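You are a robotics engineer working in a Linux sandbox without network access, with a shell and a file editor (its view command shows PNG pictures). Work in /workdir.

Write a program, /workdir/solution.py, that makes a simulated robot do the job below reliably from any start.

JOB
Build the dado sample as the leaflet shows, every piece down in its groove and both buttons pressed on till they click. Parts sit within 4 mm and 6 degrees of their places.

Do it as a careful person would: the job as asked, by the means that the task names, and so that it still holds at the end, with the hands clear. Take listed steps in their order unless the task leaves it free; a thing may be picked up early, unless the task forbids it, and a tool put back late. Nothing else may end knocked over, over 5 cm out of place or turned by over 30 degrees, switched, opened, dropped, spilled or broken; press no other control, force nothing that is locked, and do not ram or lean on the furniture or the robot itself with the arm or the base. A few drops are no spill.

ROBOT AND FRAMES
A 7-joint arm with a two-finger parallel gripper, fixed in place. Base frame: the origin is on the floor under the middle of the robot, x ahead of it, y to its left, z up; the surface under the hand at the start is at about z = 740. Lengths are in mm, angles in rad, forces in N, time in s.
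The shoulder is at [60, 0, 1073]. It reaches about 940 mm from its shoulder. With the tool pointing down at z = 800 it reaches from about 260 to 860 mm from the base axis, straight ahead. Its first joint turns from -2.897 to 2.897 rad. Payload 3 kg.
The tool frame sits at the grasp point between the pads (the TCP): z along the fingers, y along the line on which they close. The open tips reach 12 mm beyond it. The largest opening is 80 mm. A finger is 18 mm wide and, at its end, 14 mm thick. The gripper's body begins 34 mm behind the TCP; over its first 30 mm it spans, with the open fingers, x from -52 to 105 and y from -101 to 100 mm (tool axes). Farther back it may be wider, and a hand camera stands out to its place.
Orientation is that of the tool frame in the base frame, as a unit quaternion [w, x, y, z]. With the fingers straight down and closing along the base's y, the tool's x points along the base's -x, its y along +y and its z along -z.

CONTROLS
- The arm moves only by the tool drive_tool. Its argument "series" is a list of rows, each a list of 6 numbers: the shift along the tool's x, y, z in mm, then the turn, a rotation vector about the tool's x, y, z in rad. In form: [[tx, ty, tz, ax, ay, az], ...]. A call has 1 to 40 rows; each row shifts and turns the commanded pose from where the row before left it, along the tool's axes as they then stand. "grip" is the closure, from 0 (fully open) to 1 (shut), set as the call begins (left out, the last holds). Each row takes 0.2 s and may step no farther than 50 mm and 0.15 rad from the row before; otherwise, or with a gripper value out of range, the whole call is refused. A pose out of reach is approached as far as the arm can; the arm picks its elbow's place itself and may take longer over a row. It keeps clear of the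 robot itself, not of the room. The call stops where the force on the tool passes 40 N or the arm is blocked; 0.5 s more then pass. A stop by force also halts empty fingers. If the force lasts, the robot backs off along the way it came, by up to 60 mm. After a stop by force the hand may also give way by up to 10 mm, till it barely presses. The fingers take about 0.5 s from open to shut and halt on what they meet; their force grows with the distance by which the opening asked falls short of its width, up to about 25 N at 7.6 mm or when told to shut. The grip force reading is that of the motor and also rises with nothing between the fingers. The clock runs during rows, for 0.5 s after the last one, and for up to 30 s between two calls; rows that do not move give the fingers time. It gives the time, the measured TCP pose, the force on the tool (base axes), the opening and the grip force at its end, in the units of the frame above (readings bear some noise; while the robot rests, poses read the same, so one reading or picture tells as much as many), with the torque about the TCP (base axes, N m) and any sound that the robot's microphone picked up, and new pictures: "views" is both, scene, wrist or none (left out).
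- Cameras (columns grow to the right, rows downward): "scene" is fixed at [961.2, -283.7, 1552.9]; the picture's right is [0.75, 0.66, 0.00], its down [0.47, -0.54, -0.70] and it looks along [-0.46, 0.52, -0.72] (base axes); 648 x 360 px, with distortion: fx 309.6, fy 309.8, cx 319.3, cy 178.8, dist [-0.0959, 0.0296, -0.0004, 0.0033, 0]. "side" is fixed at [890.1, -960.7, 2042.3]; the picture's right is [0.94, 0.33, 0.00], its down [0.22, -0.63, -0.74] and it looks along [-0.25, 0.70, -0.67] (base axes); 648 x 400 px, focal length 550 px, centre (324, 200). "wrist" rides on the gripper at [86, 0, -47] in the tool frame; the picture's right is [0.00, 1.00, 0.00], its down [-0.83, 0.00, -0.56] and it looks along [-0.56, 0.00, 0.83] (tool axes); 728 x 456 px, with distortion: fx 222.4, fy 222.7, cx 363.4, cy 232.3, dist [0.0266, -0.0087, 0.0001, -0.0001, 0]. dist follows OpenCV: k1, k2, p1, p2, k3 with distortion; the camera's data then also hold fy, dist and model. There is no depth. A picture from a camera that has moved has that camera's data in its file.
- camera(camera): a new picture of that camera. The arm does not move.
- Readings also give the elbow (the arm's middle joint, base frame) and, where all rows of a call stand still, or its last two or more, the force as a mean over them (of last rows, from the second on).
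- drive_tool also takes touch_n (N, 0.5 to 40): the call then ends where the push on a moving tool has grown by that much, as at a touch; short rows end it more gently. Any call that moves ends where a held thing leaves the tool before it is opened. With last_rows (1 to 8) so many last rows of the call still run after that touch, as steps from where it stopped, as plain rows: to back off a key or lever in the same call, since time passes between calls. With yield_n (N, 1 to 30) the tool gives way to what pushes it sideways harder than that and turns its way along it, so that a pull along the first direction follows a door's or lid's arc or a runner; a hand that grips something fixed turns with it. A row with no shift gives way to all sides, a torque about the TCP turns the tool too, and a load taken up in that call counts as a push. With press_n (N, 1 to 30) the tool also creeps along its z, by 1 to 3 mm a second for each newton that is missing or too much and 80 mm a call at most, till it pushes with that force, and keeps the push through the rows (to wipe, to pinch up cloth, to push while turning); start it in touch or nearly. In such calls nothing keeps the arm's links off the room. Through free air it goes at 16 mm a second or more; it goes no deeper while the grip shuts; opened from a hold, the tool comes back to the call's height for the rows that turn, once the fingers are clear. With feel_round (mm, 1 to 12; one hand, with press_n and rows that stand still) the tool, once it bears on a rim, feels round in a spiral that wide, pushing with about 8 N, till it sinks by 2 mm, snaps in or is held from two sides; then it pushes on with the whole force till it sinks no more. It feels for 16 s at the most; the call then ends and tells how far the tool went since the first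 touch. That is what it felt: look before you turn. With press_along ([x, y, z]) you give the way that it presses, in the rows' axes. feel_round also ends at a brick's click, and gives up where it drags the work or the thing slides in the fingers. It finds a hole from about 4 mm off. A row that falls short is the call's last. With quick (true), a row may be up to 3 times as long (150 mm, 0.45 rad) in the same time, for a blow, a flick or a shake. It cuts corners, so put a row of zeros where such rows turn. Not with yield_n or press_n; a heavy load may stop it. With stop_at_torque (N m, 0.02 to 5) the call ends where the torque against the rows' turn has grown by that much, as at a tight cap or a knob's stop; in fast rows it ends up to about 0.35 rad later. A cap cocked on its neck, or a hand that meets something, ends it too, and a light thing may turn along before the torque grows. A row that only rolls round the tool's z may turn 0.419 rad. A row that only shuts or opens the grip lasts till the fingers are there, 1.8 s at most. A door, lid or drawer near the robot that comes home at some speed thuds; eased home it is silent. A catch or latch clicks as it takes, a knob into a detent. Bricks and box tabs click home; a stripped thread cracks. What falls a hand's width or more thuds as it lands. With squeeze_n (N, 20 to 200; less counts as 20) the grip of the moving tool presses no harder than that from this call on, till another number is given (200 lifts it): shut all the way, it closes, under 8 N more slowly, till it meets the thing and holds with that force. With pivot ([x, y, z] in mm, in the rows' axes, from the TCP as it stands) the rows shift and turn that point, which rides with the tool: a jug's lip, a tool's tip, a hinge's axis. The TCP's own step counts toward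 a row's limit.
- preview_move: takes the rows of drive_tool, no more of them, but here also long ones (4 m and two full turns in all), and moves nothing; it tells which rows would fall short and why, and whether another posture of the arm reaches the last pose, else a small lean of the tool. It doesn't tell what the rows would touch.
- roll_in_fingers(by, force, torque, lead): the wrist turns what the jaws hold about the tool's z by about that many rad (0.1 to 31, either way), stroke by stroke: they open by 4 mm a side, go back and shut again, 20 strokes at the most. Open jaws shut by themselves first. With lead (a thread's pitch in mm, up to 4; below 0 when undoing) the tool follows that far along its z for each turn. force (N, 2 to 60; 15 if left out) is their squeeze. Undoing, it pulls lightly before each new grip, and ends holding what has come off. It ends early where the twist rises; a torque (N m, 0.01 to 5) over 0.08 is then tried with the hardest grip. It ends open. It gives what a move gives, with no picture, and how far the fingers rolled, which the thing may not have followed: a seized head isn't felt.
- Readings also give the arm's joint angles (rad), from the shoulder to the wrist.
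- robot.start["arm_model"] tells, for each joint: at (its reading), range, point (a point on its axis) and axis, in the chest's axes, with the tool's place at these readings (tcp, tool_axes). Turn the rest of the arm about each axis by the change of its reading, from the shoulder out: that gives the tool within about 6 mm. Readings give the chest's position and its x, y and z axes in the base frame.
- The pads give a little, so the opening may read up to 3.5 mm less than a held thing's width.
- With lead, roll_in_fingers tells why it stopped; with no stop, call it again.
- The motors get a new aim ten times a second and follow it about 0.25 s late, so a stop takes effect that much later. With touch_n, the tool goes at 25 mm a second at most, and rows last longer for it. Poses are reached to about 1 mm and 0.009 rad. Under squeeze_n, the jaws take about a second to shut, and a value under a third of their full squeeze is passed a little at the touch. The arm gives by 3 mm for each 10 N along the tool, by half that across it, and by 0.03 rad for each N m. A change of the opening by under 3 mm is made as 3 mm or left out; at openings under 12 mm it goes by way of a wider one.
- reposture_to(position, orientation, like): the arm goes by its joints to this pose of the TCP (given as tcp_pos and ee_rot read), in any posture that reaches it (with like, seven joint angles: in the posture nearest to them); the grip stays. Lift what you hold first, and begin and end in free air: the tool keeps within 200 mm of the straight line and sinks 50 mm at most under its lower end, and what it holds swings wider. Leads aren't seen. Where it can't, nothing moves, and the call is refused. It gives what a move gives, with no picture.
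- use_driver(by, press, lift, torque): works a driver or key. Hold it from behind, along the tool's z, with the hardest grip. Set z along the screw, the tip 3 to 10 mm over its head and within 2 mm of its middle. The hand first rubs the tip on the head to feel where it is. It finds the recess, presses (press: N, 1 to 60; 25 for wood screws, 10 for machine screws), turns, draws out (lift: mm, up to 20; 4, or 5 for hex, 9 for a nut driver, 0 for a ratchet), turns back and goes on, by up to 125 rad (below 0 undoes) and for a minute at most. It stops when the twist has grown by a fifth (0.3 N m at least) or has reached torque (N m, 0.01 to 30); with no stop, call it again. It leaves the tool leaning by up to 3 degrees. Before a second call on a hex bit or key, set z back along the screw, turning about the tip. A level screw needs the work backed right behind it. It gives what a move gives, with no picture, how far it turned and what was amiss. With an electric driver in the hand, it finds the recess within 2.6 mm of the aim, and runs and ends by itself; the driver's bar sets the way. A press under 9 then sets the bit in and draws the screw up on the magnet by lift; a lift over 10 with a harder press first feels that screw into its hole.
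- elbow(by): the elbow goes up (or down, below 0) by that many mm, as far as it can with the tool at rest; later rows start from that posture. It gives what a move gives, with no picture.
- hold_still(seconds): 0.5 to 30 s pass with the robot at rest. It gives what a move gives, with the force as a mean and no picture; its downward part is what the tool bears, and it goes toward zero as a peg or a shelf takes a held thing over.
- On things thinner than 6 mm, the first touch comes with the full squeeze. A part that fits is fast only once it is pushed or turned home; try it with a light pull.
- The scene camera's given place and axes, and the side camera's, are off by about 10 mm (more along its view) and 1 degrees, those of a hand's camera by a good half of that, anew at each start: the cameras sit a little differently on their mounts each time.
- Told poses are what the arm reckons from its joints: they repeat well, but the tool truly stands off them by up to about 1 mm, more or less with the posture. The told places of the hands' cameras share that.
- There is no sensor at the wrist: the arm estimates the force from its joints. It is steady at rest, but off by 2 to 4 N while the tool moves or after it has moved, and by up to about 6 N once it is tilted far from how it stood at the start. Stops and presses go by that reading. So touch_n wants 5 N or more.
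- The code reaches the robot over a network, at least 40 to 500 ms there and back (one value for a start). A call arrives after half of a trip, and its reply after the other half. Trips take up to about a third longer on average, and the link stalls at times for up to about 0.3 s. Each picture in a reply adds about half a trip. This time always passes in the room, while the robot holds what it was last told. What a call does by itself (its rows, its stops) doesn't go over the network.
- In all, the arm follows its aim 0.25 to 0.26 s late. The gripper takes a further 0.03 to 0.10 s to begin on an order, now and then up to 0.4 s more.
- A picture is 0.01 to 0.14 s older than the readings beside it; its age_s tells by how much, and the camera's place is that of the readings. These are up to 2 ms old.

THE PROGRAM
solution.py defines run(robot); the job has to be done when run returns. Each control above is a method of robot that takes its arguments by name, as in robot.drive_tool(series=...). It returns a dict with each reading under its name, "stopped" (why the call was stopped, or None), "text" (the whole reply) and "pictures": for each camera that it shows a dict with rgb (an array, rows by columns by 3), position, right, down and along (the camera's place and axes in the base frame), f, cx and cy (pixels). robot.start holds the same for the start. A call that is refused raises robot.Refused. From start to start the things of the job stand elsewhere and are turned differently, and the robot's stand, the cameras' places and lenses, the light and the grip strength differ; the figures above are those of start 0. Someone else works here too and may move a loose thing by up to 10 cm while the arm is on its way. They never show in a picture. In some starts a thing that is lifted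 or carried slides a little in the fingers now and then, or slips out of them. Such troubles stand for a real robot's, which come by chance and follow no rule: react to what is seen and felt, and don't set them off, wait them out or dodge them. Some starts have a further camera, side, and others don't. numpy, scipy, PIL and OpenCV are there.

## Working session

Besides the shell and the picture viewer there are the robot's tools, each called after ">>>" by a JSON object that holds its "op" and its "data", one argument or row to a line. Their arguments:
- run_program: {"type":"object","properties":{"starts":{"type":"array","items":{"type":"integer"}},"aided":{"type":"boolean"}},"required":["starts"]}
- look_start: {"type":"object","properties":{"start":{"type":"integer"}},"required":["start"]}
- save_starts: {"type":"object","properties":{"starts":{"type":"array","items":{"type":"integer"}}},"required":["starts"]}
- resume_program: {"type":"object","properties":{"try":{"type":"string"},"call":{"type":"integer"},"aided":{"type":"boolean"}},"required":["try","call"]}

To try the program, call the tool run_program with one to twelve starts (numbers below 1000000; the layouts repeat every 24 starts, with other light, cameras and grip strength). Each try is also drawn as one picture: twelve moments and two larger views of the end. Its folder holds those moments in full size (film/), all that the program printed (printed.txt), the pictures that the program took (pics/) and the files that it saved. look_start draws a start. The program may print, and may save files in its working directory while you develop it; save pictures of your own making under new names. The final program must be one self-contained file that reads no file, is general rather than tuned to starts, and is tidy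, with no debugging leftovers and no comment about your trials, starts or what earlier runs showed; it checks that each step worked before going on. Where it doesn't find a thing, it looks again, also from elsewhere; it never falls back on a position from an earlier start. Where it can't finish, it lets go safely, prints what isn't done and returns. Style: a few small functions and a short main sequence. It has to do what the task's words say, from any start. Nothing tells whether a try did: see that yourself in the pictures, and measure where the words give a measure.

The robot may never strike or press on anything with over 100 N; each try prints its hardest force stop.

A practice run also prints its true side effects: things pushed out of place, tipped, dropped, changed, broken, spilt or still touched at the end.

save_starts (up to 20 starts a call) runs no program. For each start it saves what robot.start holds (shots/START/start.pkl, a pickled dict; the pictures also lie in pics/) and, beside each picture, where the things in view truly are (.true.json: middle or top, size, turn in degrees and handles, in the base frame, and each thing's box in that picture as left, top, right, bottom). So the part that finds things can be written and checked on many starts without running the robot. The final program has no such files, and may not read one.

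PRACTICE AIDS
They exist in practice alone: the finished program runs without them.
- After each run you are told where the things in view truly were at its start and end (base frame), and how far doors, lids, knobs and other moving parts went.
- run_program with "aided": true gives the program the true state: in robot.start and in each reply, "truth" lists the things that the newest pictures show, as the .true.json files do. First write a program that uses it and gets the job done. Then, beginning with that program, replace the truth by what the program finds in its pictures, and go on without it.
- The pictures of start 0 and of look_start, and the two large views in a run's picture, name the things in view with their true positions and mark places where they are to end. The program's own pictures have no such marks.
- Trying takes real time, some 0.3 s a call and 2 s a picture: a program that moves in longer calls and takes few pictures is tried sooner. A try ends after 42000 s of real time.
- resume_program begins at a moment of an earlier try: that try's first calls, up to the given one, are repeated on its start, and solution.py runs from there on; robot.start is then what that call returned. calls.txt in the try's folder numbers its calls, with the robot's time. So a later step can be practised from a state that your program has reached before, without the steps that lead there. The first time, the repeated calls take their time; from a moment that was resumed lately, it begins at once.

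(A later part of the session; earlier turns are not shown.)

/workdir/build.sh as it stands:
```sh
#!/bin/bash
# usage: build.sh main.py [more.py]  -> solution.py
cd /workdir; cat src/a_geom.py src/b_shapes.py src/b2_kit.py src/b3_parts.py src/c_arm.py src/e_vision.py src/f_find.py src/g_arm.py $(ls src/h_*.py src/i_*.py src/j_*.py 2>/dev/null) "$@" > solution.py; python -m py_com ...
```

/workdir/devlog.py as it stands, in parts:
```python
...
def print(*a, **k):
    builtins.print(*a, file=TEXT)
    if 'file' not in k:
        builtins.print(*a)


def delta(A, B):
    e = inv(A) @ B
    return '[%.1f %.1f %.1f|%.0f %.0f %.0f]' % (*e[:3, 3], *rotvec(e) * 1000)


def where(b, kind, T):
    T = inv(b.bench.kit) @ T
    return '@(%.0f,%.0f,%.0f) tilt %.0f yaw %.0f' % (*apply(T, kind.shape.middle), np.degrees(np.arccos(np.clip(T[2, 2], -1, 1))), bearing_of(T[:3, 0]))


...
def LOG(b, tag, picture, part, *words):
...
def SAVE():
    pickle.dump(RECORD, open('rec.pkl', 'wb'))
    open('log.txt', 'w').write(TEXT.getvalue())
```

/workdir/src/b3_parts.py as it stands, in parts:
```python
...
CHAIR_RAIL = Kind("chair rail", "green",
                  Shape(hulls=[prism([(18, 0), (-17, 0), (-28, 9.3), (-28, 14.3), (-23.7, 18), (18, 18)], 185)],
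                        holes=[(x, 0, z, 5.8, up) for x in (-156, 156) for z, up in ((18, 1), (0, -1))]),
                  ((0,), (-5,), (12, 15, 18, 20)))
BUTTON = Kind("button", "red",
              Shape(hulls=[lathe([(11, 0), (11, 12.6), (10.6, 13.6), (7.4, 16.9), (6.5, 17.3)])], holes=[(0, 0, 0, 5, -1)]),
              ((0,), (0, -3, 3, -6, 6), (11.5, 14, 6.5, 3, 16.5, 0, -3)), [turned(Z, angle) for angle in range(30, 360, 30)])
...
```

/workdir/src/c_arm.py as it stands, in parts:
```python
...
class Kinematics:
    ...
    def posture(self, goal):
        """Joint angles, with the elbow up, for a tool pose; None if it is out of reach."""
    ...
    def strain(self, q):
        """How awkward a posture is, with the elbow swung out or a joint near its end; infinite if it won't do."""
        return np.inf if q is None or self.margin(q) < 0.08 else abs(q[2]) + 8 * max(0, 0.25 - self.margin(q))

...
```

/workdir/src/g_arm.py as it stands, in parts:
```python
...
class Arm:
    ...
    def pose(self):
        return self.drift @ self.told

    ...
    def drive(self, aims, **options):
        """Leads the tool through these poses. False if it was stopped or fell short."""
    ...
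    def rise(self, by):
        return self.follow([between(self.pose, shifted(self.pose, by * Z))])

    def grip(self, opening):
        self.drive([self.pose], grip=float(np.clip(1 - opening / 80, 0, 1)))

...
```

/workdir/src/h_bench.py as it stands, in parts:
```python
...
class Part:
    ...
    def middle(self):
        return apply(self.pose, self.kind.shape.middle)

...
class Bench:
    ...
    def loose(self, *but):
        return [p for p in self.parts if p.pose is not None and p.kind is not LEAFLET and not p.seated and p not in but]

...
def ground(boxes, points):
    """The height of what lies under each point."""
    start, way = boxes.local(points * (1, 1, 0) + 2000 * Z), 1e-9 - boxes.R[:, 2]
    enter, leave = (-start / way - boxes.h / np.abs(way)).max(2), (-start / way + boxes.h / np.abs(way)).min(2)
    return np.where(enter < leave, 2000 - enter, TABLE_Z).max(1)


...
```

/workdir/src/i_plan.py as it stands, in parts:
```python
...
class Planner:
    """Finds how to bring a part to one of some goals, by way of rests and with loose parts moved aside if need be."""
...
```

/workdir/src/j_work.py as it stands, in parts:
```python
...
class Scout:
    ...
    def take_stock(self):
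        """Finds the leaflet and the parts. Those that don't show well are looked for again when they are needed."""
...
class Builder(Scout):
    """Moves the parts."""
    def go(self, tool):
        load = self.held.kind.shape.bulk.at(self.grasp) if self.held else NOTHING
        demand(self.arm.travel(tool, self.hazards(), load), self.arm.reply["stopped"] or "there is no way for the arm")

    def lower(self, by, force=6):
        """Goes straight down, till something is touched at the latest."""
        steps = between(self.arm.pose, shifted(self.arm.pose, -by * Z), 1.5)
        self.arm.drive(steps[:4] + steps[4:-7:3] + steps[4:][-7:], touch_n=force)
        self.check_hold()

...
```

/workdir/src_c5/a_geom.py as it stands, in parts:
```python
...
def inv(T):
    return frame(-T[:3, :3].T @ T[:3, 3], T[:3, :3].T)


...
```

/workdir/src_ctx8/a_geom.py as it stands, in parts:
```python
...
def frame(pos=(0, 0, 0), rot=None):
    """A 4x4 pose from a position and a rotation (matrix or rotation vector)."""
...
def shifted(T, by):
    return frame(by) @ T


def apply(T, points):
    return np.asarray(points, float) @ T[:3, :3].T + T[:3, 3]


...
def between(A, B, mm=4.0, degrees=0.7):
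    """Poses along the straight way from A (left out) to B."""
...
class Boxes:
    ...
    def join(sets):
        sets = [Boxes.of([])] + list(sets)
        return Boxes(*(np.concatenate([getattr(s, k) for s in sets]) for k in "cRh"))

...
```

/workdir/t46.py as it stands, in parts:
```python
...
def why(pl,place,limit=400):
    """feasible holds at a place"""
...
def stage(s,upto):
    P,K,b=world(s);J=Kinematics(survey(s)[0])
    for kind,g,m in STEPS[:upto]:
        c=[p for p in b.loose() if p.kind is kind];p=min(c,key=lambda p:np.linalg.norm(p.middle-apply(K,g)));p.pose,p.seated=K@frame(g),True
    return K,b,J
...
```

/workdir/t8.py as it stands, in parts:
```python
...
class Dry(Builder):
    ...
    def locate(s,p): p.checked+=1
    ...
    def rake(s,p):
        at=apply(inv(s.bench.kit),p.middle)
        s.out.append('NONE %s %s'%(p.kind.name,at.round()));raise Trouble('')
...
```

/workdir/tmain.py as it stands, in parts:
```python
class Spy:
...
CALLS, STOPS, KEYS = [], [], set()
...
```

View /workdir/shots/1/pics/000_scene.png

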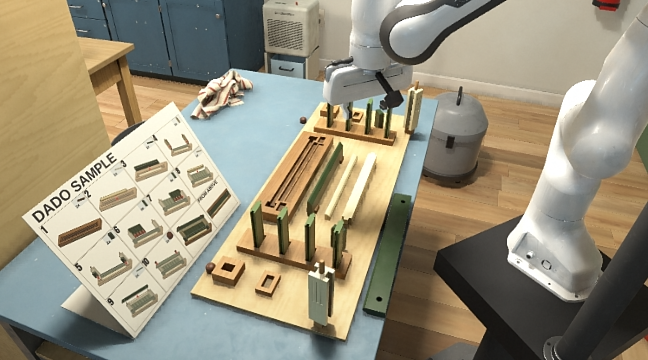

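```bash
cd /workdir; cp -r src src_ctx9; cat > tdrag.py <<'EOF'


def run(robot):
    b = Builder(Spy(robot))
    try:
        b.take_stock()
        arm = b.arm
        part = next(p for p in b.bench.parts if p.kind is CHAIR_RAIL)
        b.locate(part)
        out = -b.bench.kit[:3, 1]
        along = part.pose[:3, 0] * np.sign(part.pose[:3, 0] @ b.bench.kit[:3, 0])
        for shift in (20 * along * (1, 1, 0), 9 * out):
            top = part.middle * (1, 1, 0) + (ground(part.boxes, part.middle[None])[0] + 12) * Z
            tool = min((frame(top, np.c_[x, np.cross(x, Z), -Z]) for x in (out, -out)), key=lambda T: arm.joints.strain(arm.joints.posture(T)))
            arm.grip(0)
            b.go(shifted(tool, 30 * Z))
            b.lower(34, 5)
            LOG(b, 'touch', None, part, delta(tool, arm.pose), arm.reply['ft_force'])
            was = part.middle
            arm.drive(between(arm.pose, shifted(arm.pose, shift), 2), press_n=7)
            LOG(b, 'drag', None, part, delta(tool, arm.pose), arm.reply['ft_force'], arm.reply['stopped'])
            arm.rise(40)
            b.locate(part)
            print('moved', (part.middle - was) @ b.bench.kit[:3, :3], where(b, part.kind, part.pose))
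        b.rake(part)
        print('raked', where(b, part.kind, part.pose))
    finally:
        SAVE()
        open('calls.log', 'w').write('\n'.join(CALLS))
EOF
./build.sh devlog.py tmain.py tdrag.py; export OMP_NUM_THREADS=1; python - <<'EOF'
from t46 import *
for s in (11,):
  for upto in (0,16):
    K,b,J=stage(s,upto)
    print('==',s,'shoulder',apply(inv(K),J.points[1]).round())
    for p in b.loose():
        if p.kind is not BUTTON: continue
        pl=Planner(J,b,p,b.loose(p));T=inv(K)@p.pose
        print(apply(inv(K),p.middle).round(),'up',T[:3,2].round(1),'r',np.linalg.norm(p.middle[:2]).round())
        for like in p.kind.alike: print('   at',why(pl,p.pose@like)[1])
EOF
```

```text
== 11 shoulder [-158. -626.  323.]
[-283. -296.   -2.] up [-0.  0. -1.] r 382.0
   at {'w22 l0': 28, 'w22 l0B': 4, 'w22 l-10B': 17, 'w22 l10B': 17, 'reach': 95, 'w22 l-10': 3, 'hit': 84, 'w22 l-20B': 14, 'w22 l20B': 14, 'w22 l27B': 14, 'w22 l10': 1, 'w22 l35BB': 9, 'w22 l35B': 5, 'w22 l45BB': 4, 'w22 l45BBB': 1}
   at {'w22 l0B': 20, 'w22 l0': 20, 'w22 l-10BB': 5, 'w22 l10B': 5, 'reach': 115, 'w22 l10': 15, 'w22 l-10B': 15, 'hit': 82, 'w22 l20BB': 15, 'w22 l27BB': 15, 'w22 l35BBB': 3}
   at {'w22 l0BB': 20, 'w22 l0B': 20, 'w22 l-10BB': 20, 'w22 l10B': 20, 'w22 l-10B': 16, 'w22 l10BB': 16, 'hit': 62, 'reach': 48, 'w22 l20BB': 18, 'w22 l27BB': 15, 'w22 l27B': 15, 'w22 l20B': 5, 'w22 l35B': 9, 'w22 l35': 6, 'w22 l45': 12, 'w22 l35BB': 3, 'w22 l45B': 3, 'w22 l55': 2}
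   at {'w22 l0B': 32, 'w22 l-10': 11, 'w22 l10': 13, 'w22 l-10B': 23, 'w22 l10B': 21, 'hit': 76, 'w22 l20B': 26, 'reach': 25, 'w22 l27B': 27, 'w22 l-20BB': 7, 'w22 l35B': 13, 'w22 l35BBB': 6, 'w22 l35BB': 8, 'w22 l45B': 14, 'w22 l45BBB': 3, 'w22 l55B': 5}
   at {'w22 l0B': 24, 'hit': 127, 'w22 l-10B': 15, 'w22 l10B': 15, 'reach': 23, 'w22 l10': 8, 'w22 l-10': 5, 'w22 l-20BB': 10, 'w22 l20B': 10, 'w22 l20': 10, 'w22 l27B': 12, 'w22 l27': 8, 'w22 l35BB': 11, 'w22 l35B': 11, 'w22 l45B': 12, 'w22 l45BB': 5, 'w22 l55B': 4}
   at {'w22 l0B': 12, 'reach': 34, 'hit': 150, 'w22 l10B': 19, 'w22 l-10B': 11, 'w22 l10BB': 4, 'w22 l20B': 20, 'w22 l-20B': 10, 'w22 l27B': 20, 'w22 l-27B': 10, 'w22 l35BB': 4, 'w22 l35B': 10, 'w22 l45BB': 6}
   at {'w22 l0': 28, 'reach': 95, 'w22 l-10B': 17, 'w22 l10B': 17, 'w22 l0B': 4, 'w22 l-10': 3, 'hit': 84, 'w22 l20B': 14, 'w22 l-20B': 14, 'w22 l27B': 14, 'w22 l35BB': 9, 'w22 l10': 1, 'w22 l35B': 5, 'w22 l45BB': 4, 'w22 l45BBB': 1}
   at {'w22 l0': 20, 'w22 l0B': 20, 'reach': 115, 'w22 l-10BB': 5, 'w22 l10B': 5, 'w22 l10': 15, 'w22 l-10B': 15, 'hit': 82, 'w22 l20BB': 15, 'w22 l27BB': 15, 'w22 l35BBB': 3}
   at {'w22 l0B': 20, 'w22 l0BB': 20, 'w22 l-10B': 16, 'w22 l10BB': 16, 'w22 l-10BB': 20, 'w22 l10B': 20, 'reach': 48, 'w22 l20BB': 18, 'hit': 62, 'w22 l27B': 15, 'w22 l27BB': 15, 'w22 l20B': 5, 'w22 l35B': 9, 'w22 l35': 6, 'w22 l35BB': 3, 'w22 l45': 12, 'w22 l45B': 3, 'w22 l55': 2}
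   at {'w22 l0B': 32, 'w22 l-10B': 23, 'w22 l10B': 21, 'w22 l-10': 11, 'w22 l10': 13, 'hit': 76, 'reach': 25, 'w22 l20B': 26, 'w22 l27B': 27, 'w22 l-20BB': 7, 'w22 l35BBB': 6, 'w22 l35B': 13, 'w22 l35BB': 8, 'w22 l45B': 14, 'w22 l45BBB': 3, 'w22 l55B': 5}
   at {'w22 l0B': 24, 'hit': 127, 'w22 l-10B': 15, 'w22 l10B': 15, 'reach': 23, 'w22 l10': 8, 'w22 l-10': 5, 'w22 l20B': 10, 'w22 l-20BB': 10, 'w22 l20': 10, 'w22 l27B': 12, 'w22 l27': 8, 'w22 l35BB': 11, 'w22 l35B': 11, 'w22 l45B': 12, 'w22 l45BB': 5, 'w22 l55B': 4}
   at {'reach': 34, 'w22 l0B': 12, 'hit': 150, 'w22 l10B': 19, 'w22 l-10B': 11, 'w22 l10BB': 4, 'w22 l20B': 20, 'w22 l-20B': 10, 'w22 l27B': 20, 'w22 l-27B': 10, 'w22 l35BB': 4, 'w22 l35B': 10, 'w22 l45BB': 6}
[308.  92.  -2.] up [ 0. -0.  1.] r 915.0
   at {}
   at {}
   at {'hit': 20}
   at {'w22 l27BBB': 6, 'hit': 39, 'reach': 3}
   at {'w22 l27BBBB': 10, 'hit': 31, 'w22 l20BBB': 2, 'w22 l35BBBB': 1}
   at {'hit': 14}
   at {}
   at {}
   at {'hit': 20}
   at {'hit': 39, 'w22 l27BBB': 6, 'reach': 3}
   at {'w22 l27BBBB': 10, 'hit': 31, 'w22 l20BBB': 2, 'w22 l35BBBB': 1}
   at {'hit': 14}
== 11 shoulder [-158. -626.  323.]
[-283. -296.   -2.] up [-0.  0. -1.] r 382.0
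   at {'w22 l0': 32, 'w22 l-10': 20, 'w22 l10': 18, 'reach': 95, 'hit': 84, 'w22 l-20': 14, 'w22 l20': 14, 'w22 l27': 14, 'w22 l35': 14, 'w22 l45': 5}
   at {'w22 l0': 40, 'w22 l-10': 20, 'w22 l10': 20, 'reach': 115, 'hit': 82, 'w22 l20': 15, 'w22 l27': 15, 'w22 l35': 3}
   at {'w22 l0': 40, 'w22 l-10': 36, 'w22 l10': 36, 'hit': 62, 'reach': 48, 'w22 l20': 23, 'w22 l27': 30, 'w22 l35': 18, 'w22 l45': 15, 'w22 l55': 2}
   at {'w22 l0': 32, 'w22 l-10': 34, 'w22 l10': 34, 'hit': 76, 'w22 l20': 26, 'reach': 25, 'w22 l27': 27, 'w22 l-20': 7, 'w22 l35': 27, 'w22 l45': 17, 'w22 l55': 5}
   at {'w22 l0': 24, 'hit': 127, 'w22 l-10': 20, 'w22 l10': 23, 'reach': 23, 'w22 l-20': 10, 'w22 l20': 20, 'w22 l27': 20, 'w22 l35': 22, 'w22 l45': 17, 'w22 l55': 4}
   at {'w22 l0': 12, 'reach': 34, 'hit': 150, 'w22 l10': 23, 'w22 l-10': 11, 'w22 l20': 20, 'w22 l-20': 10, 'w22 l27': 20, 'w22 l-27': 10, 'w22 l35': 14, 'w22 l45': 6}
   at {'w22 l0': 32, 'reach': 95, 'w22 l-10': 20, 'w22 l10': 18, 'hit': 84, 'w22 l20': 14, 'w22 l-20': 14, 'w22 l27': 14, 'w22 l35': 14, 'w22 l45': 5}
   at {'w22 l0': 40, 'reach': 115, 'w22 l-10': 20, 'w22 l10': 20, 'hit': 82, 'w22 l20': 15, 'w22 l27': 15, 'w22 l35': 3}
   at {'w22 l0': 40, 'w22 l-10': 36, 'w22 l10': 36, 'reach': 48, 'w22 l20': 23, 'hit': 62, 'w22 l27': 30, 'w22 l35': 18, 'w22 l45': 15, 'w22 l55': 2}
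   at {'w22 l0': 32, 'w22 l-10': 34, 'w22 l10': 34, 'hit': 76, 'reach': 25, 'w22 l20': 26, 'w22 l27': 27, 'w22 l-20': 7, 'w22 l35': 27, 'w22 l45': 17, 'w22 l55': 5}
   at {'w22 l0': 24, 'hit': 127, 'w22 l-10': 20, 'w22 l10': 23, 'reach': 23, 'w22 l20': 20, 'w22 l-20': 10, 'w22 l27': 20, 'w22 l35': 22, 'w22 l45': 17, 'w22 l55': 4}
   at {'reach': 34, 'w22 l0': 12, 'hit': 150, 'w22 l10': 23, 'w22 l-10': 11, 'w22 l20': 20, 'w22 l-20': 10, 'w22 l27': 20, 'w22 l-27': 10, 'w22 l35': 14, 'w22 l45': 6}
[308.  92.  -2.] up [ 0. -0.  1.] r 915.0
   at {}
   at {}
   at {'hit': 20}
   at {'reach': 9, 'hit': 39}
   at {'reach': 13, 'hit': 31}
   at {'hit': 14}
   at {}
   at {}
   at {'hit': 20}
   at {'hit': 39, 'reach': 9}
   at {'reach': 13, 'hit': 31}
   at {'hit': 14}
```

View /workdir/shots/11/pics/000_scene.png

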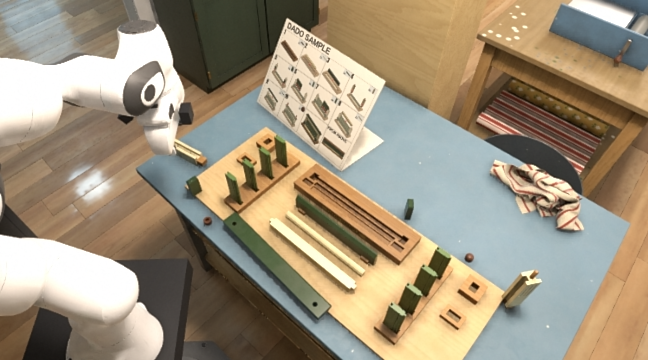

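>>> {"op": "run_program", "data": {
  "starts": [1,13]
}}

```text
start 1: the program ran to its end; ended at 223 s after 130 calls; force stops 1, the hardest at 42 N; side effects: none; picture: runs/028_start1/film.png
truly, at the start (base frame, mm): beadboard middle [216.0, 449.0, 813.0], turned -45.0 degrees; beadboard middle [258.0, 491.0, 813.0], turned -45.0 degrees; beadboard middle [301.0, 534.0, 813.0], turned -45.0 degrees; beadboard middle [343.0, 576.0, 813.0], turned -45.0 degrees; fluted post middle [106.0, 544.0, 841.0], turned 35.0 degrees; plinth block middle [264.0, 421.0, 783.0], turned -151.0 degrees; beadboard middle [590.0, 74.0, 813.0], turned -45.0 degrees; beadboard middle [633.0, 117.0, 813.0], turned -45.0 degrees; beadboard middle [675.0, 159.0, 813.0], turned -45.0 degrees; beadboard middle [718.0, 202.0, 813.0], turned -45.0 degrees; fluted post middle [592.0, -12.0, 841.0], turned -70.0 degrees; plinth block middle [659.0, 59.0, 783.0], turned -9.0 degrees; skirting board middle [479.0, 338.0, 776.0], turned -45.0 degrees; shoe moulding middle [448.0, 307.0, 761.0], turned -45.0 degrees; grooved top rail middle [414.0, 273.0, 766.0], turned -45.0 degrees; chair rail middle [216.0, 312.0, 749.0], turned 136.0 degrees
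truly, at the end (base frame, mm): beadboard middle [216.0, 449.0, 813.0], turned -45.0 degrees; beadboard middle [258.0, 491.0, 813.0], turned -45.0 degrees; beadboard middle [301.0, 534.0, 813.0], turned -45.0 degrees; beadboard middle [343.0, 576.0, 813.0], turned -45.0 degrees; fluted post middle [106.0, 544.0, 841.0], turned 35.0 degrees; plinth block middle [264.0, 421.0, 783.0], turned -151.0 degrees; beadboard middle [590.0, 74.0, 813.0], turned -45.0 degrees; beadboard middle [633.0, 117.0, 813.0], turned -45.0 degrees; beadboard middle [675.0, 159.0, 813.0], turned -45.0 degrees; beadboard middle [718.0, 202.0, 813.0], turned -45.0 degrees; fluted post middle [592.0, -12.0, 841.0], turned -70.0 degrees; plinth block middle [659.0, 59.0, 783.0], turned -9.0 degrees; skirting board middle [479.0, 338.0, 776.0], turned -45.0 degrees; shoe moulding middle [448.0, 307.0, 761.0], turned -45.0 degrees; grooved top rail middle [414.0, 273.0, 766.0], turned -45.0 degrees; chair rail middle [221.0, 292.0, 749.0], turned 136.0 degrees
moved [18.2  0.1 -0. ] @(-150,-297,-3) tilt 0 yaw -179
moved [-0.2 -5.8 -0. ] @(-150,-302,-3) tilt 0 yaw -179
raked @(-150,-307,-3) tilt 0 yaw -179

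start 13: the program ran to its end; ended at 212 s after 133 calls; force stops 1, the hardest at 40 N; side effects: none; picture: runs/028_start13/film.png
truly, at the start (base frame, mm): beadboard middle [286.0, 378.0, 813.0], turned -45.0 degrees; beadboard middle [329.0, 421.0, 813.0], turned -45.0 degrees; beadboard middle [371.0, 463.0, 813.0], turned -45.0 degrees; beadboard middle [414.0, 505.0, 813.0], turned -45.0 degrees; fluted post middle [194.0, 502.0, 841.0], turned 178.0 degrees; plinth block middle [296.0, 324.0, 783.0], turned -145.0 degrees; beadboard middle [661.0, 3.0, 813.0], turned -45.0 degrees; beadboard middle [704.0, 46.0, 813.0], turned -45.0 degrees; beadboard middle [746.0, 88.0, 813.0], turned -45.0 degrees; beadboard middle [788.0, 131.0, 813.0], turned -45.0 degrees; fluted post middle [892.0, 145.0, 841.0], turned 89.0 degrees; plinth block middle [944.0, 26.0, 771.0], turned -79.0 degrees; skirting board middle [550.0, 267.0, 776.0], turned -45.0 degrees; shoe moulding middle [519.0, 236.0, 761.0], turned -45.0 degrees; grooved top rail middle [485.0, 202.0, 766.0], turned -45.0 degrees; chair rail middle [427.0, 128.0, 755.0], turned -45.0 degrees
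truly, at the end (base frame, mm): beadboard middle [286.0, 378.0, 813.0], turned -45.0 degrees; beadboard middle [329.0, 421.0, 813.0], turned -45.0 degrees; beadboard middle [371.0, 463.0, 813.0], turned -45.0 degrees; beadboard middle [414.0, 505.0, 813.0], turned -45.0 degrees; fluted post middle [194.0, 502.0, 841.0], turned 178.0 degrees; plinth block middle [296.0, 324.0, 783.0], turned -145.0 degrees; beadboard middle [661.0, 3.0, 813.0], turned -45.0 degrees; beadboard middle [704.0, 46.0, 813.0], turned -45.0 degrees; beadboard middle [746.0, 88.0, 813.0], turned -45.0 degrees; beadboard middle [788.0, 131.0, 813.0], turned -45.0 degrees; fluted post middle [892.0, 145.0, 841.0], turned 89.0 degrees; plinth block middle [944.0, 26.0, 771.0], turned -79.0 degrees; skirting board middle [550.0, 267.0, 776.0], turned -45.0 degrees; shoe moulding middle [519.0, 236.0, 761.0], turned -45.0 degrees; grooved top rail middle [485.0, 202.0, 766.0], turned -45.0 degrees; chair rail middle [407.0, 105.0, 749.0], turned -45.0 degrees
moved [ 0.7 -1.9 -0.6] @(12,-279,2) tilt 29 yaw -0
moved [ 0.1 -0.1 -0. ] @(12,-279,2) tilt 29 yaw -0
raked @(13,-308,-3) tilt 0 yaw 0
```

```bash
cd /workdir; for s in 1 13; do echo == $s; grep -v stock runs/028_start$s/log.txt | cut -c1-200; grep -n -i -E "force|press_n" runs/028_start$s/calls.log | cut -c1-260; done
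```

```text
== 1
  52   58    kit  7 0.47 [6.8 -1.2 -11.1|3 1 3] [-6.0 -3.4 -0.1|-0 1 0]
  81   58 #6 survey 
 120  111 #9 locate chair 2.7 @(-168,-297,-3) tilt 0 yaw -179 moved 0.2
 130  124    touch chair [-1.0 -0.0 -0.5|-2 -1 -1] [0.9, -1.5, 0.4]
 134  127    drag chair [-1.3 -19.0 -0.6|-2 -1 1] [-2.7, 2.2, 8.8] None
 153  149 #12 locate chair 2.7 @(-150,-297,-3) tilt 0 yaw -179 moved 18.2
moved [18.2  0.1 -0. ] @(-150,-297,-3) tilt 0 yaw -179
 162  162    touch chair [0.3 0.5 -0.5|1 -3 -7] [-1.6, -0.5, 2.0]
 165  163    drag chair [6.9 1.2 -0.3|1 -7 -9] [0.8, 5.3, 7.2] None
 188  186 #15 locate chair 2.9 @(-150,-302,-3) tilt 0 yaw -179 moved 5.8
moved [-0.2 -5.8 -0. ] @(-150,-302,-3) tilt 0 yaw -179
 204  204    rake chair -38 [11.2 0.2 -2.5|-5 -3 -7] None
 221  222 #18 locate chair 3.0 @(-150,-307,-3) tilt 0 yaw -179 moved 4.7
raked @(-150,-307,-3) tilt 0 yaw -179
55:64 124.4 drive 15 [ 0.  -0.1 34. ] {'touch_n': 5} q 1.08 0.26 0.01 2.83 -0.05 0.04 0.36 at [216.5, 312.9, 770.2] F [0.9, -1.5, 0.4] w 0.0 stopped in row 14: the force on the tool changed by as much as was ask
56:65 127.2 drive 10 [ -0.4 -20.   -0. ] {'press_n': 7} q 1.02 0.26 0.01 2.85 -0.07 0.03 0.32 at [230.1, 299.7, 770.3] F [-2.7, 2.2, 8.8] w 0.0 
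76:88 161.6 drive 15 [ 0.1  0.  34. ] {'touch_n': 5} q 1.03 0.26 0.01 2.85 -0.07 0.03 0.32 at [228.1, 299.6, 770.2] F [-1.6, -0.5, 2.0] w 0.0 stopped in row 14: the force on the tool changed by as much as was ask
77:89 163.4 drive 5 [ 9.   0.1 -0. ] {'press_n': 7} q 1.05 0.25 0.00 2.87 -0.07 0.01 0.33 at [222.9, 295.4, 770.0] F [0.8, 5.3, 7.2] w 0.0 
98:113 200.9 drive 18 [ 0.1 -0.2 44. ] {'touch_n': 6} q 1.02 0.31 0.01 2.75 -0.04 0.07 0.26 at [250.2, 323.5, 764.4] F [-1.0, -2.0, 0.9] w 79.9 stopped in row 17: the force on the tool passed its limit at 42 N (the
== 13
  49   55    kit  7 0.44 [-5.3 0.3 2.4|-9 -10 5] [2.0 3.7 -0.4|-0 0 1]
  88   55 #6 survey 
 124  106 #9 locate chair 3.2 @(12,-277,3) tilt 33 yaw -0 moved 0.5
 132  115    touch chair [-0.8 0.3 -6.7|-3 -7 -1] [-0.6, -2.4, 2.2]
 139  117    drag chair [-0.4 -12.3 -6.2|-2 -9 -1] [0.1, -0.9, 2.1] stopped in row 8: the force on the tool passed its limit at 40 N (the readings are from after the stop); the commanded pose is now t
 161  139 #12 locate chair 3.3 @(12,-279,2) tilt 29 yaw -0 moved 2.1
moved [ 0.7 -1.9 -0.6] @(12,-279,2) tilt 29 yaw -0
 169  149    touch chair [-0.1 -0.7 -5.8|2 -9 -2] [-2.8, -0.5, 4.1]
 173  151    drag chair [8.5 -0.4 -1.0|1 -7 -2] [-0.2, -0.1, 1.9] None
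 196  172 #15 locate chair 3.3 @(12,-279,2) tilt 29 yaw -0 moved 0.2
moved [ 0.1 -0.1 -0. ] @(12,-279,2) tilt 29 yaw -0
 213  189    rake chair -15 [35.9 0.3 -2.5|-5 3 -8] None
 236  212 #18 locate chair 2.8 @(13,-308,-3) tilt 0 yaw 0 moved 28.8
raked @(13,-308,-3) tilt 0 yaw 0
54:63 115.1 drive 15 [ 0.2 -0.1 34. ] {'touch_n': 5} q 0.31 0.26 0.02 2.73 -0.01 0.15 -0.45 at [427.8, 128.9, 783.8] F [-0.6, -2.4, 2.2] w 0.0 stopped in row 11: the force on the tool changed by as much as was ask
55:64 117.3 drive 10 [  0.1 -20.   -0.1] {'press_n': 7} q 0.28 0.27 0.02 2.71 -0.00 0.15 -0.48 at [436.5, 119.7, 783.3] F [0.1, -0.9, 2.1] w 0.0 stopped in row 8: the force on the tool passed its limit at 40 N (the 
75:88 148.8 drive 15 [ 0.3  0.1 34. ] {'touch_n': 5} q 0.31 0.26 0.02 2.73 -0.01 0.14 -0.45 at [427.1, 125.7, 781.9] F [-2.8, -0.5, 4.1] w 0.0 stopped in row 11: the force on the tool changed by as much as was ask
76:89 150.6 drive 5 [ 9.   0.  -0.1] {'press_n': 7} q 0.30 0.27 0.02 2.75 -0.01 0.11 -0.46 at [420.8, 119.8, 777.1] F [-0.2, -0.1, 1.9] w 0.0 
96:112 182.7 drive 18 [-0.1 -0.2 44. ] {'touch_n': 6} q 0.34 0.37 0.03 2.60 -0.04 0.17 -0.39 at [453.9, 154.4, 764.5] F [-1.7, 0.0, 1.8] w 79.5 stopped in row 16: the force on the tool changed by as much as was ask
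```

```bash
cd /workdir
ls runs | tr '\n' ' '; echo; grep -h -E "sought" runs/02[45]*/log.txt | cut -c1-120; for f in runs/02[45]*/log.txt; do awk -v f=$f '/locate/ && $NF>8 {print f, $0}' $f | cut -c6-140 | head -8; done
```

```text
003_start4 004_start0 005_start0 006_start3 007_start11 008_start0 008_start1 008_start10 008_start11 008_start2 008_start3 008_start4 008_start5 008_start6 008_start7 008_start8 008_start9 009_start12 009_start13 009_start14 009_start15 009_start16 009_start17 009_start18 009_start19 009_start20 009_start21 009_start22 009_start23 010_start0 011_start0 012_start0 013_start0 014_start0 015_start0 016_start0 017_start0 017_start2 017_start3 017_start4 018_start0 018_start11 019_start0 019_start2 019_start3 019_start4 020_start0 020_start2 020_start3 020_start4 021_start0 021_start2 021_start3 021_start4 022_start0 022_start2 022_start3 022_start4 023_start0 024_start0 024_start12 024_start2 024_start3 024_start4 024_start7 025_start0 025_start12 025_start14 025_start15 025_start16 025_start18 025_start19 025_start7 026_start15 027_start15 028_start1 028_start13 
 696  371    sought shoe  0.9 @(606,-307,4) tilt 18 yaw -111
 785  468    sought shoe  1.0 @(-70,-208,9) tilt 0 yaw -0
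 860  552    sought shoe  1.0 @(-80,-211,7) tilt 90 yaw 180
 948  649    sought shoe  1.0 @(-1,-210,7) tilt 90 yaw 0
1020  733    sought shoe  0.8 @(-76,-210,7) tilt 90 yaw 180
1093  829    sought shoe  1.0 @(-74,-209,10) tilt 0 yaw -0
1164  908    sought shoe  0.9 @(-78,-211,7) tilt 90 yaw 180
1238 1002    sought shoe  1.2 @(-1,-208,9) tilt 0 yaw -0
1302 1081    sought shoe  0.8 @(-77,-210,7) tilt 90 yaw 180
1376 1173    sought shoe  1.0 @(-72,-209,10) tilt 0 yaw -0
1450 1255    sought shoe  0.9 @(-72,-210,7) tilt 90 yaw -180
1533 1351    sought shoe  1.0 @(-1,-210,7) tilt 90 yaw 0
1610 1436    sought shoe  0.8 @(-85,-210,7) tilt 90 yaw 180
1689 1531    sought shoe  1.0 @(-77,-209,9) tilt 0 yaw -0
1757 1611    sought shoe  1.0 @(-69,-210,7) tilt 90 yaw 180
1834 1706    sought shoe  1.0 @(-4,-210,7) tilt 90 yaw 180
1906 1788    sought shoe  0.8 @(-78,-210,7) tilt 90 yaw -180
1984 1884    sought shoe  1.1 @(8,-209,9) tilt 0 yaw -0
2052 1966    sought shoe  0.9 @(-82,-210,7) tilt 90 yaw 180
1505  847    sought beadb 2.2 @(-281,-67,24) tilt 90 yaw 16
 720  387    sought post 3.0 @(375,182,3) tilt 90 yaw 8
 485  163    sought shoe  2.5 @(2,-135,9) tilt 0 yaw -1
024_start12/log.txt  723  402 #43 locate shoe  0.8 @(618,-75,-12) tilt 51 yaw 91 moved 232.5
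024_start12/log.txt  810  503 #46 locate shoe  0.9 @(-205,-139,17) tilt 11 yaw 86 moved 152.0
024_start12/log.txt  885  587 #49 locate shoe  1.2 @(44,-212,7) tilt 90 yaw -0 moved 124.0
024_start12/log.txt 1043  768 #55 locate shoe  1.0 @(-40,-212,10) tilt 0 yaw -0 moved 35.8
024_start12/log.txt 1116  861 #58 locate shoe  1.0 @(-105,-212,8) tilt 28 yaw -0 moved 31.7
024_start12/log.txt 1186  940 #61 locate shoe  1.1 @(-222,-136,14) tilt 7 yaw 90 moved 162.5
024_start12/log.txt 1323 1112 #67 locate shoe  1.1 @(-56,-36,35) tilt 102 yaw 2 moved 177.5
024_start12/log.txt 1401 1207 #70 locate shoe  1.4 @(-228,-136,8) tilt 1 yaw 90 moved 171.6
025_start0/log.txt 3143 1611 #128 locate beadb 2.5 @(-7,-157,61) tilt 0 yaw -174 moved 10.9
025_start12/log.txt 1623  954 #77 locate beadb 2.2 @(-317,-80,9) tilt 90 yaw -179 moved 35.2
025_start19/log.txt  511  200 #18 locate butto 3.5 @(220,138,-3) tilt 0 yaw 7 moved 91.5
025_start19/log.txt 1633 1010 #79 locate plint 3.2 @(53,-116,8) tilt 90 yaw 153 moved 43.4
```

```bash
cd /workdir; sed -n 1,40p runs/025_start19/log.txt | cut -c1-170; echo; sed -n 12,50p runs/024_start12/log.txt | cut -c1-170; grep -l "sought shoe  2.5" runs/*/log.txt
```

```text
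  60   55    kit  7 0.39 [1.1 8.5 -10.6|2 1 8] [-6.8 4.7 0.9|0 -2 1]
  84   55    stock leafl 2.1 @(-314,183,120) tilt 60 yaw 2
  89   55    stock skirt 2.8 @(-1,-92,24) tilt 0 yaw 0
 108   55    stock chair 3.1 @(161,-271,7) tilt 17 yaw 7
 218   55    stock top r 2.0 @(-0,-184,14) tilt 0 yaw 180
 224   55    stock shoe  2.4 @(-0,-136,9) tilt 0 yaw -0
 242   55    stock post 2.6 @(-412,-173,89) tilt 0 yaw 120
 334   55    stock post 2.2 @(207,-127,89) tilt 0 yaw -61
 343   55    stock plint 3.0 @(186,88,19) tilt 0 yaw -75
 355   55    stock plint 2.8 @(-374,-251,31) tilt 0 yaw -157
 365   55    stock butto 2.7 @(-86,-248,9) tilt 0 yaw 164
 370   55    stock butto 2.2 @(135,106,-3) tilt 0 yaw -147
 370   55 #6 survey 
 411  106 #9 locate plint 3.7 @(186,88,19) tilt 0 yaw -76 moved 0.3
 413  106    plan plint lean 0/-0 gap 12.0/12.0 at [-0.  0. 55.] w16 @(4,-220,31) tilt 0 yaw -0
 419  113 #10 hover plint 0.50 0.09 [-0.0 -0.0 0.0|-0 -0 0]
 423  119    down plint [-0.2 -0.9 1.2|-0 -3 -4] None 35.6
 425  120    grip plint [-0.2 -0.9 1.1|-0 -3 -4] 15.8 39.3
 443  132 #11 held plint 0.36 [-0.3 0.2 -0.2|-1 3 1] 0.55/0.36 0.58/0.40 [-0.2 0.2 -0.3|-1 11 1] base 0.39 [-0.0 0.0 0.0|0 -0 0] [0.8 1.0 0.0|-3 1 -1]
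 452  138    floor plint [-0.2 0.2 -0.1|-2 4 3] True
 477  165 #14 locate butto 3.0 @(135,105,-3) tilt 0 yaw -147 moved 0.6
 478  165    plan butto lean 10/10 gap 3.6/3.6 at [ 0. -1. 17.] w22 @(-132,-244,9) tilt 0 yaw 90
 484  172 #15 hover butto 0.44 0.00 [-0.0 0.0 -0.0|0 -0 2]
 511  200 #18 locate butto 3.5 @(220,138,-3) tilt 0 yaw 7 moved 91.5
 534  225 #21 locate butto 3.2 @(220,138,-3) tilt 0 yaw 6 moved 0.2
 537  225    plan butto lean 35/35 gap 1.4/1.5 at [ 0.  2. 16.] w22 @(-132,-236,9) tilt 0 yaw 150 BLOCKED by bead,bead,bead,post
 539  225    plan beadb lean -10/-10 gap 6.0/12.0 at [ -1.   0. 115.] w12 @(364,-300,49) tilt 0 yaw 180
 547  236 #22 hover beadb 0.47 0.47 [-1.3 0.4 -0.0|-0 2 -6]
 553  244    down beadb [-0.2 0.4 0.2|-2 1 -7] None 32.3
 555  245    grip beadb [0.4 0.3 -0.0|-1 3 -7] 11.9 39.4
 584  259 #23 held beadb 0.34 [-0.1 0.3 0.2|-2 1 1] 0.58/0.34 0.69/0.44 [0.5 0.2 21.0|-0 -167 0] base 0.00 [-0.0 -0.0 -0.0|0 0 0] [-0.0 0.4 -0.5|-3 -0 1]
 596  266    floor beadb [0.2 -0.7 -1.4|2 5 -2] True
 602  269    plan butto lean 35/35 gap 1.4/1.5 at [ 0.  2. 16.] w22 @(-132,-236,9) tilt 0 yaw 150 BLOCKED by bead,bead,post
 603  269    plan beadb lean -0/0 gap 10.9/12.0 at [ -2.   0. 115.] w12 @(-516,-276,49) tilt 0 yaw 180
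 611  278 #24 hover beadb 0.60 0.60 [-0.4 0.2 -0.0|-0 2 -4]
 615  283    down beadb [-0.2 -0.1 0.2|-1 -1 -1] None 32.0
 617  284    grip beadb [-0.2 -0.3 0.1|-1 -1 -1] 11.9 39.0
 640  297 #25 held beadb 0.64 [-0.2 0.4 0.3|-3 -2 1] 0.85/0.64 0.78/0.55 [1.3 0.4 9.7|-1 -102 1] base 0.00 [-0.0 0.0 0.0|0 -0 0] [-0.1 0.1 0.0|-1 2 -0]
 647  303    floor beadb [0.6 -0.3 0.6|1 -4 -1] True
 653  305    plan butto lean 35/35 gap 1.4/1.5 at [ 0.  2. 16.] w22 @(-132,-236,9) tilt 0 yaw 150 BLOCKED by bead,post

 307   55    stock butto 2.1 @(-346,-253,9) tilt 0 yaw -176
 308   55 #6 survey 
 308   55    plan shoe  lean 0/0 gap 0.8/1.5 at [52.  0. 18.] w14 @(-0,-33,34) tilt 0 yaw -0
 327   90 #7 hover shoe  0.52 0.12 [-0.0 -0.1 -0.0|-0 -0 -0]
 340  112 #10 locate shoe  2.2 @(-0,-136,9) tilt 0 yaw -0 moved 0.3
 340  112    plan shoe  lean 0/0 gap 1.2/1.5 at [52.  0. 18.] w14 @(-0,-33,34) tilt 0 yaw -0
 344  118 #11 hover shoe  0.39 0.11 [0.1 -0.2 0.0|-0 0 -0]
 347  124    down shoe  [0.2 -0.2 -0.5|5 2 1] None 18.9
 349  125    grip shoe  [0.3 -0.1 -0.5|5 2 1] 12.9 26.2
 357  131 #12 held shoe  0.33 [-0.8 0.0 -0.4|-0 -1 3]  base 0.24 [-0.0 -1.0 -0.0|0 0 -1]
 369  140 #13 held shoe  0.35 [-0.9 0.1 0.3|-0 -3 1]  base 0.27 [-0.3 -1.3 -0.0|0 0 -1]
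 369  140    peck shoe  5 (0, 0, 0) [-0.1 -0.2 7.7|-4 -3 2] -> [-0.2 -0.6 4.6|-4 4 4] 5.2 True
 373  142 #14 held shoe  0.34 [-0.9 0.1 -0.0|-0 -4 1]  base 0.29 [0.1 -0.9 -0.0|0 0 -2]
 394  158 #15 held shoe  0.27 [-1.1 0.2 -0.0|-0 2 1]  base 0.27 [-0.2 -1.3 -0.0|0 0 -3]
 394  158    peck shoe  5 (0.0, 0.5, 0) [-0.0 0.4 7.6|-3 -2 -4] -> [-0.0 1.2 2.9|-2 -10 -2] 4.2 True
 399  159 #16 held shoe  0.24 [-0.8 0.1 -1.2|-0 4 1]  base 0.29 [0.1 -1.1 -0.0|0 0 -2]
 419  174 #17 held shoe  0.33 [-1.2 0.2 0.2|-0 -1 2]  base 0.28 [-0.1 -1.0 -0.0|0 0 -2]
 419  174    peck shoe  5 (0.0, -0.5, 0) [-0.3 -0.5 7.9|-1 6 -4] -> [-0.6 -0.5 5.4|-1 11 -4] 6.9 True
 423  176 #18 held shoe  0.28 [-1.1 0.2 0.4|-0 3 2]  base 0.29 [-0.1 -1.1 -0.0|0 0 -3]
 444  194 #19 held shoe  0.30 [-0.9 0.1 -0.0|-0 -0 1]  base 0.28 [-0.1 -1.0 -0.0|0 0 -2]
 444  194    peck shoe  5 (0.7, 0.0, 0) [0.6 -0.1 7.2|3 -2 -4] -> [0.9 -0.0 5.4|-1 4 -1] 6.0 True
 449  195 #20 held shoe  0.27 [-1.1 0.1 0.6|-0 2 1]  base 0.28 [-0.1 -1.0 -0.0|0 0 -2]
 463  207 #21 held shoe  0.32 [-1.1 0.2 0.4|-0 2 2]  base 0.28 [-0.1 -1.1 -0.0|0 0 -2]
 463  207    peck shoe  5 (-0.7, 0.0, 0) [-0.5 0.0 7.7|-0 1 -2] -> [-0.4 0.0 4.7|-1 2 -2] 4.9 True
 467  209 #22 held shoe  0.27 [-0.8 0.1 -0.7|-0 1 1]  base 0.29 [-0.1 -1.0 -0.0|0 0 -2]
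 494  227 #23 held shoe  0.26 [-1.0 0.1 0.2|-0 8 0]  base 0.28 [-0.2 -1.3 -0.0|0 0 -2]
 494  227    peck shoe  5 (0.0, 1.0, 0) [0.4 0.7 7.3|-3 -7 -2] -> [0.5 0.8 4.1|-2 -7 2] 5.0 True
 499  229 #24 held shoe  0.24 [-0.8 0.1 -0.4|-0 9 0]  base 0.29 [-0.1 -1.0 -0.0|0 0 -2]
 518  241 #25 held shoe  0.27 [-1.4 0.2 2.5|-0 16 3]  base 0.29 [-0.1 -1.1 -0.0|0 0 -2]
 518  241    peck shoe  5 (0.0, -1.0, 0) [0.0 -1.1 7.8|2 4 -1] -> [-0.6 -0.8 3.6|2 -2 -3] 3.9 True
 523  242 #26 held shoe  0.21 [-0.9 0.1 0.1|-0 4 1]  base 0.29 [-0.1 -1.0 -0.0|0 0 -2]
 532  250 #27 held shoe  0.28 [-1.0 0.2 0.0|-0 0 1]  base 0.28 [-0.3 -1.0 -0.0|0 0 -3]
 532  250    peck shoe  5 (1.4, 0.0, 0) [1.4 -0.3 7.9|2 -2 -3] -> [1.8 -0.0 7.2|2 13 -1] 9.0 True
 537  252 #28 held shoe  0.29 [-1.0 0.1 0.3|-0 6 1]  base 0.29 [-0.1 -1.2 -0.0|0 0 -3]
 545  257 #29 held shoe  0.31 [-1.3 0.2 2.1|-0 3 2]  base 0.28 [-0.1 -1.2 -0.0|0 0 -2]
 545  257    peck shoe  5 (-1.4, 0.0, 0) [-1.5 -0.2 7.5|-4 3 -1] -> [-2.2 -0.2 4.6|-6 7 -2] 5.5 True
 549  258 #30 held shoe  0.25 [-1.0 0.1 0.6|-0 5 1]  base 0.28 [0.0 -1.0 -0.0|0 0 -2]
 558  265 #31 held shoe  0.31 [-1.6 0.2 1.7|-0 3 2]  base 0.28 [-0.1 -1.2 -0.0|0 0 -2]
 558  265    peck shoe  5 (0.0, 1.6, 0) [0.1 1.5 7.7|-0 -1 -1] -> [-0.5 1.4 3.1|-1 -4 -2] 3.6 True
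runs/025_start7/log.txt
```

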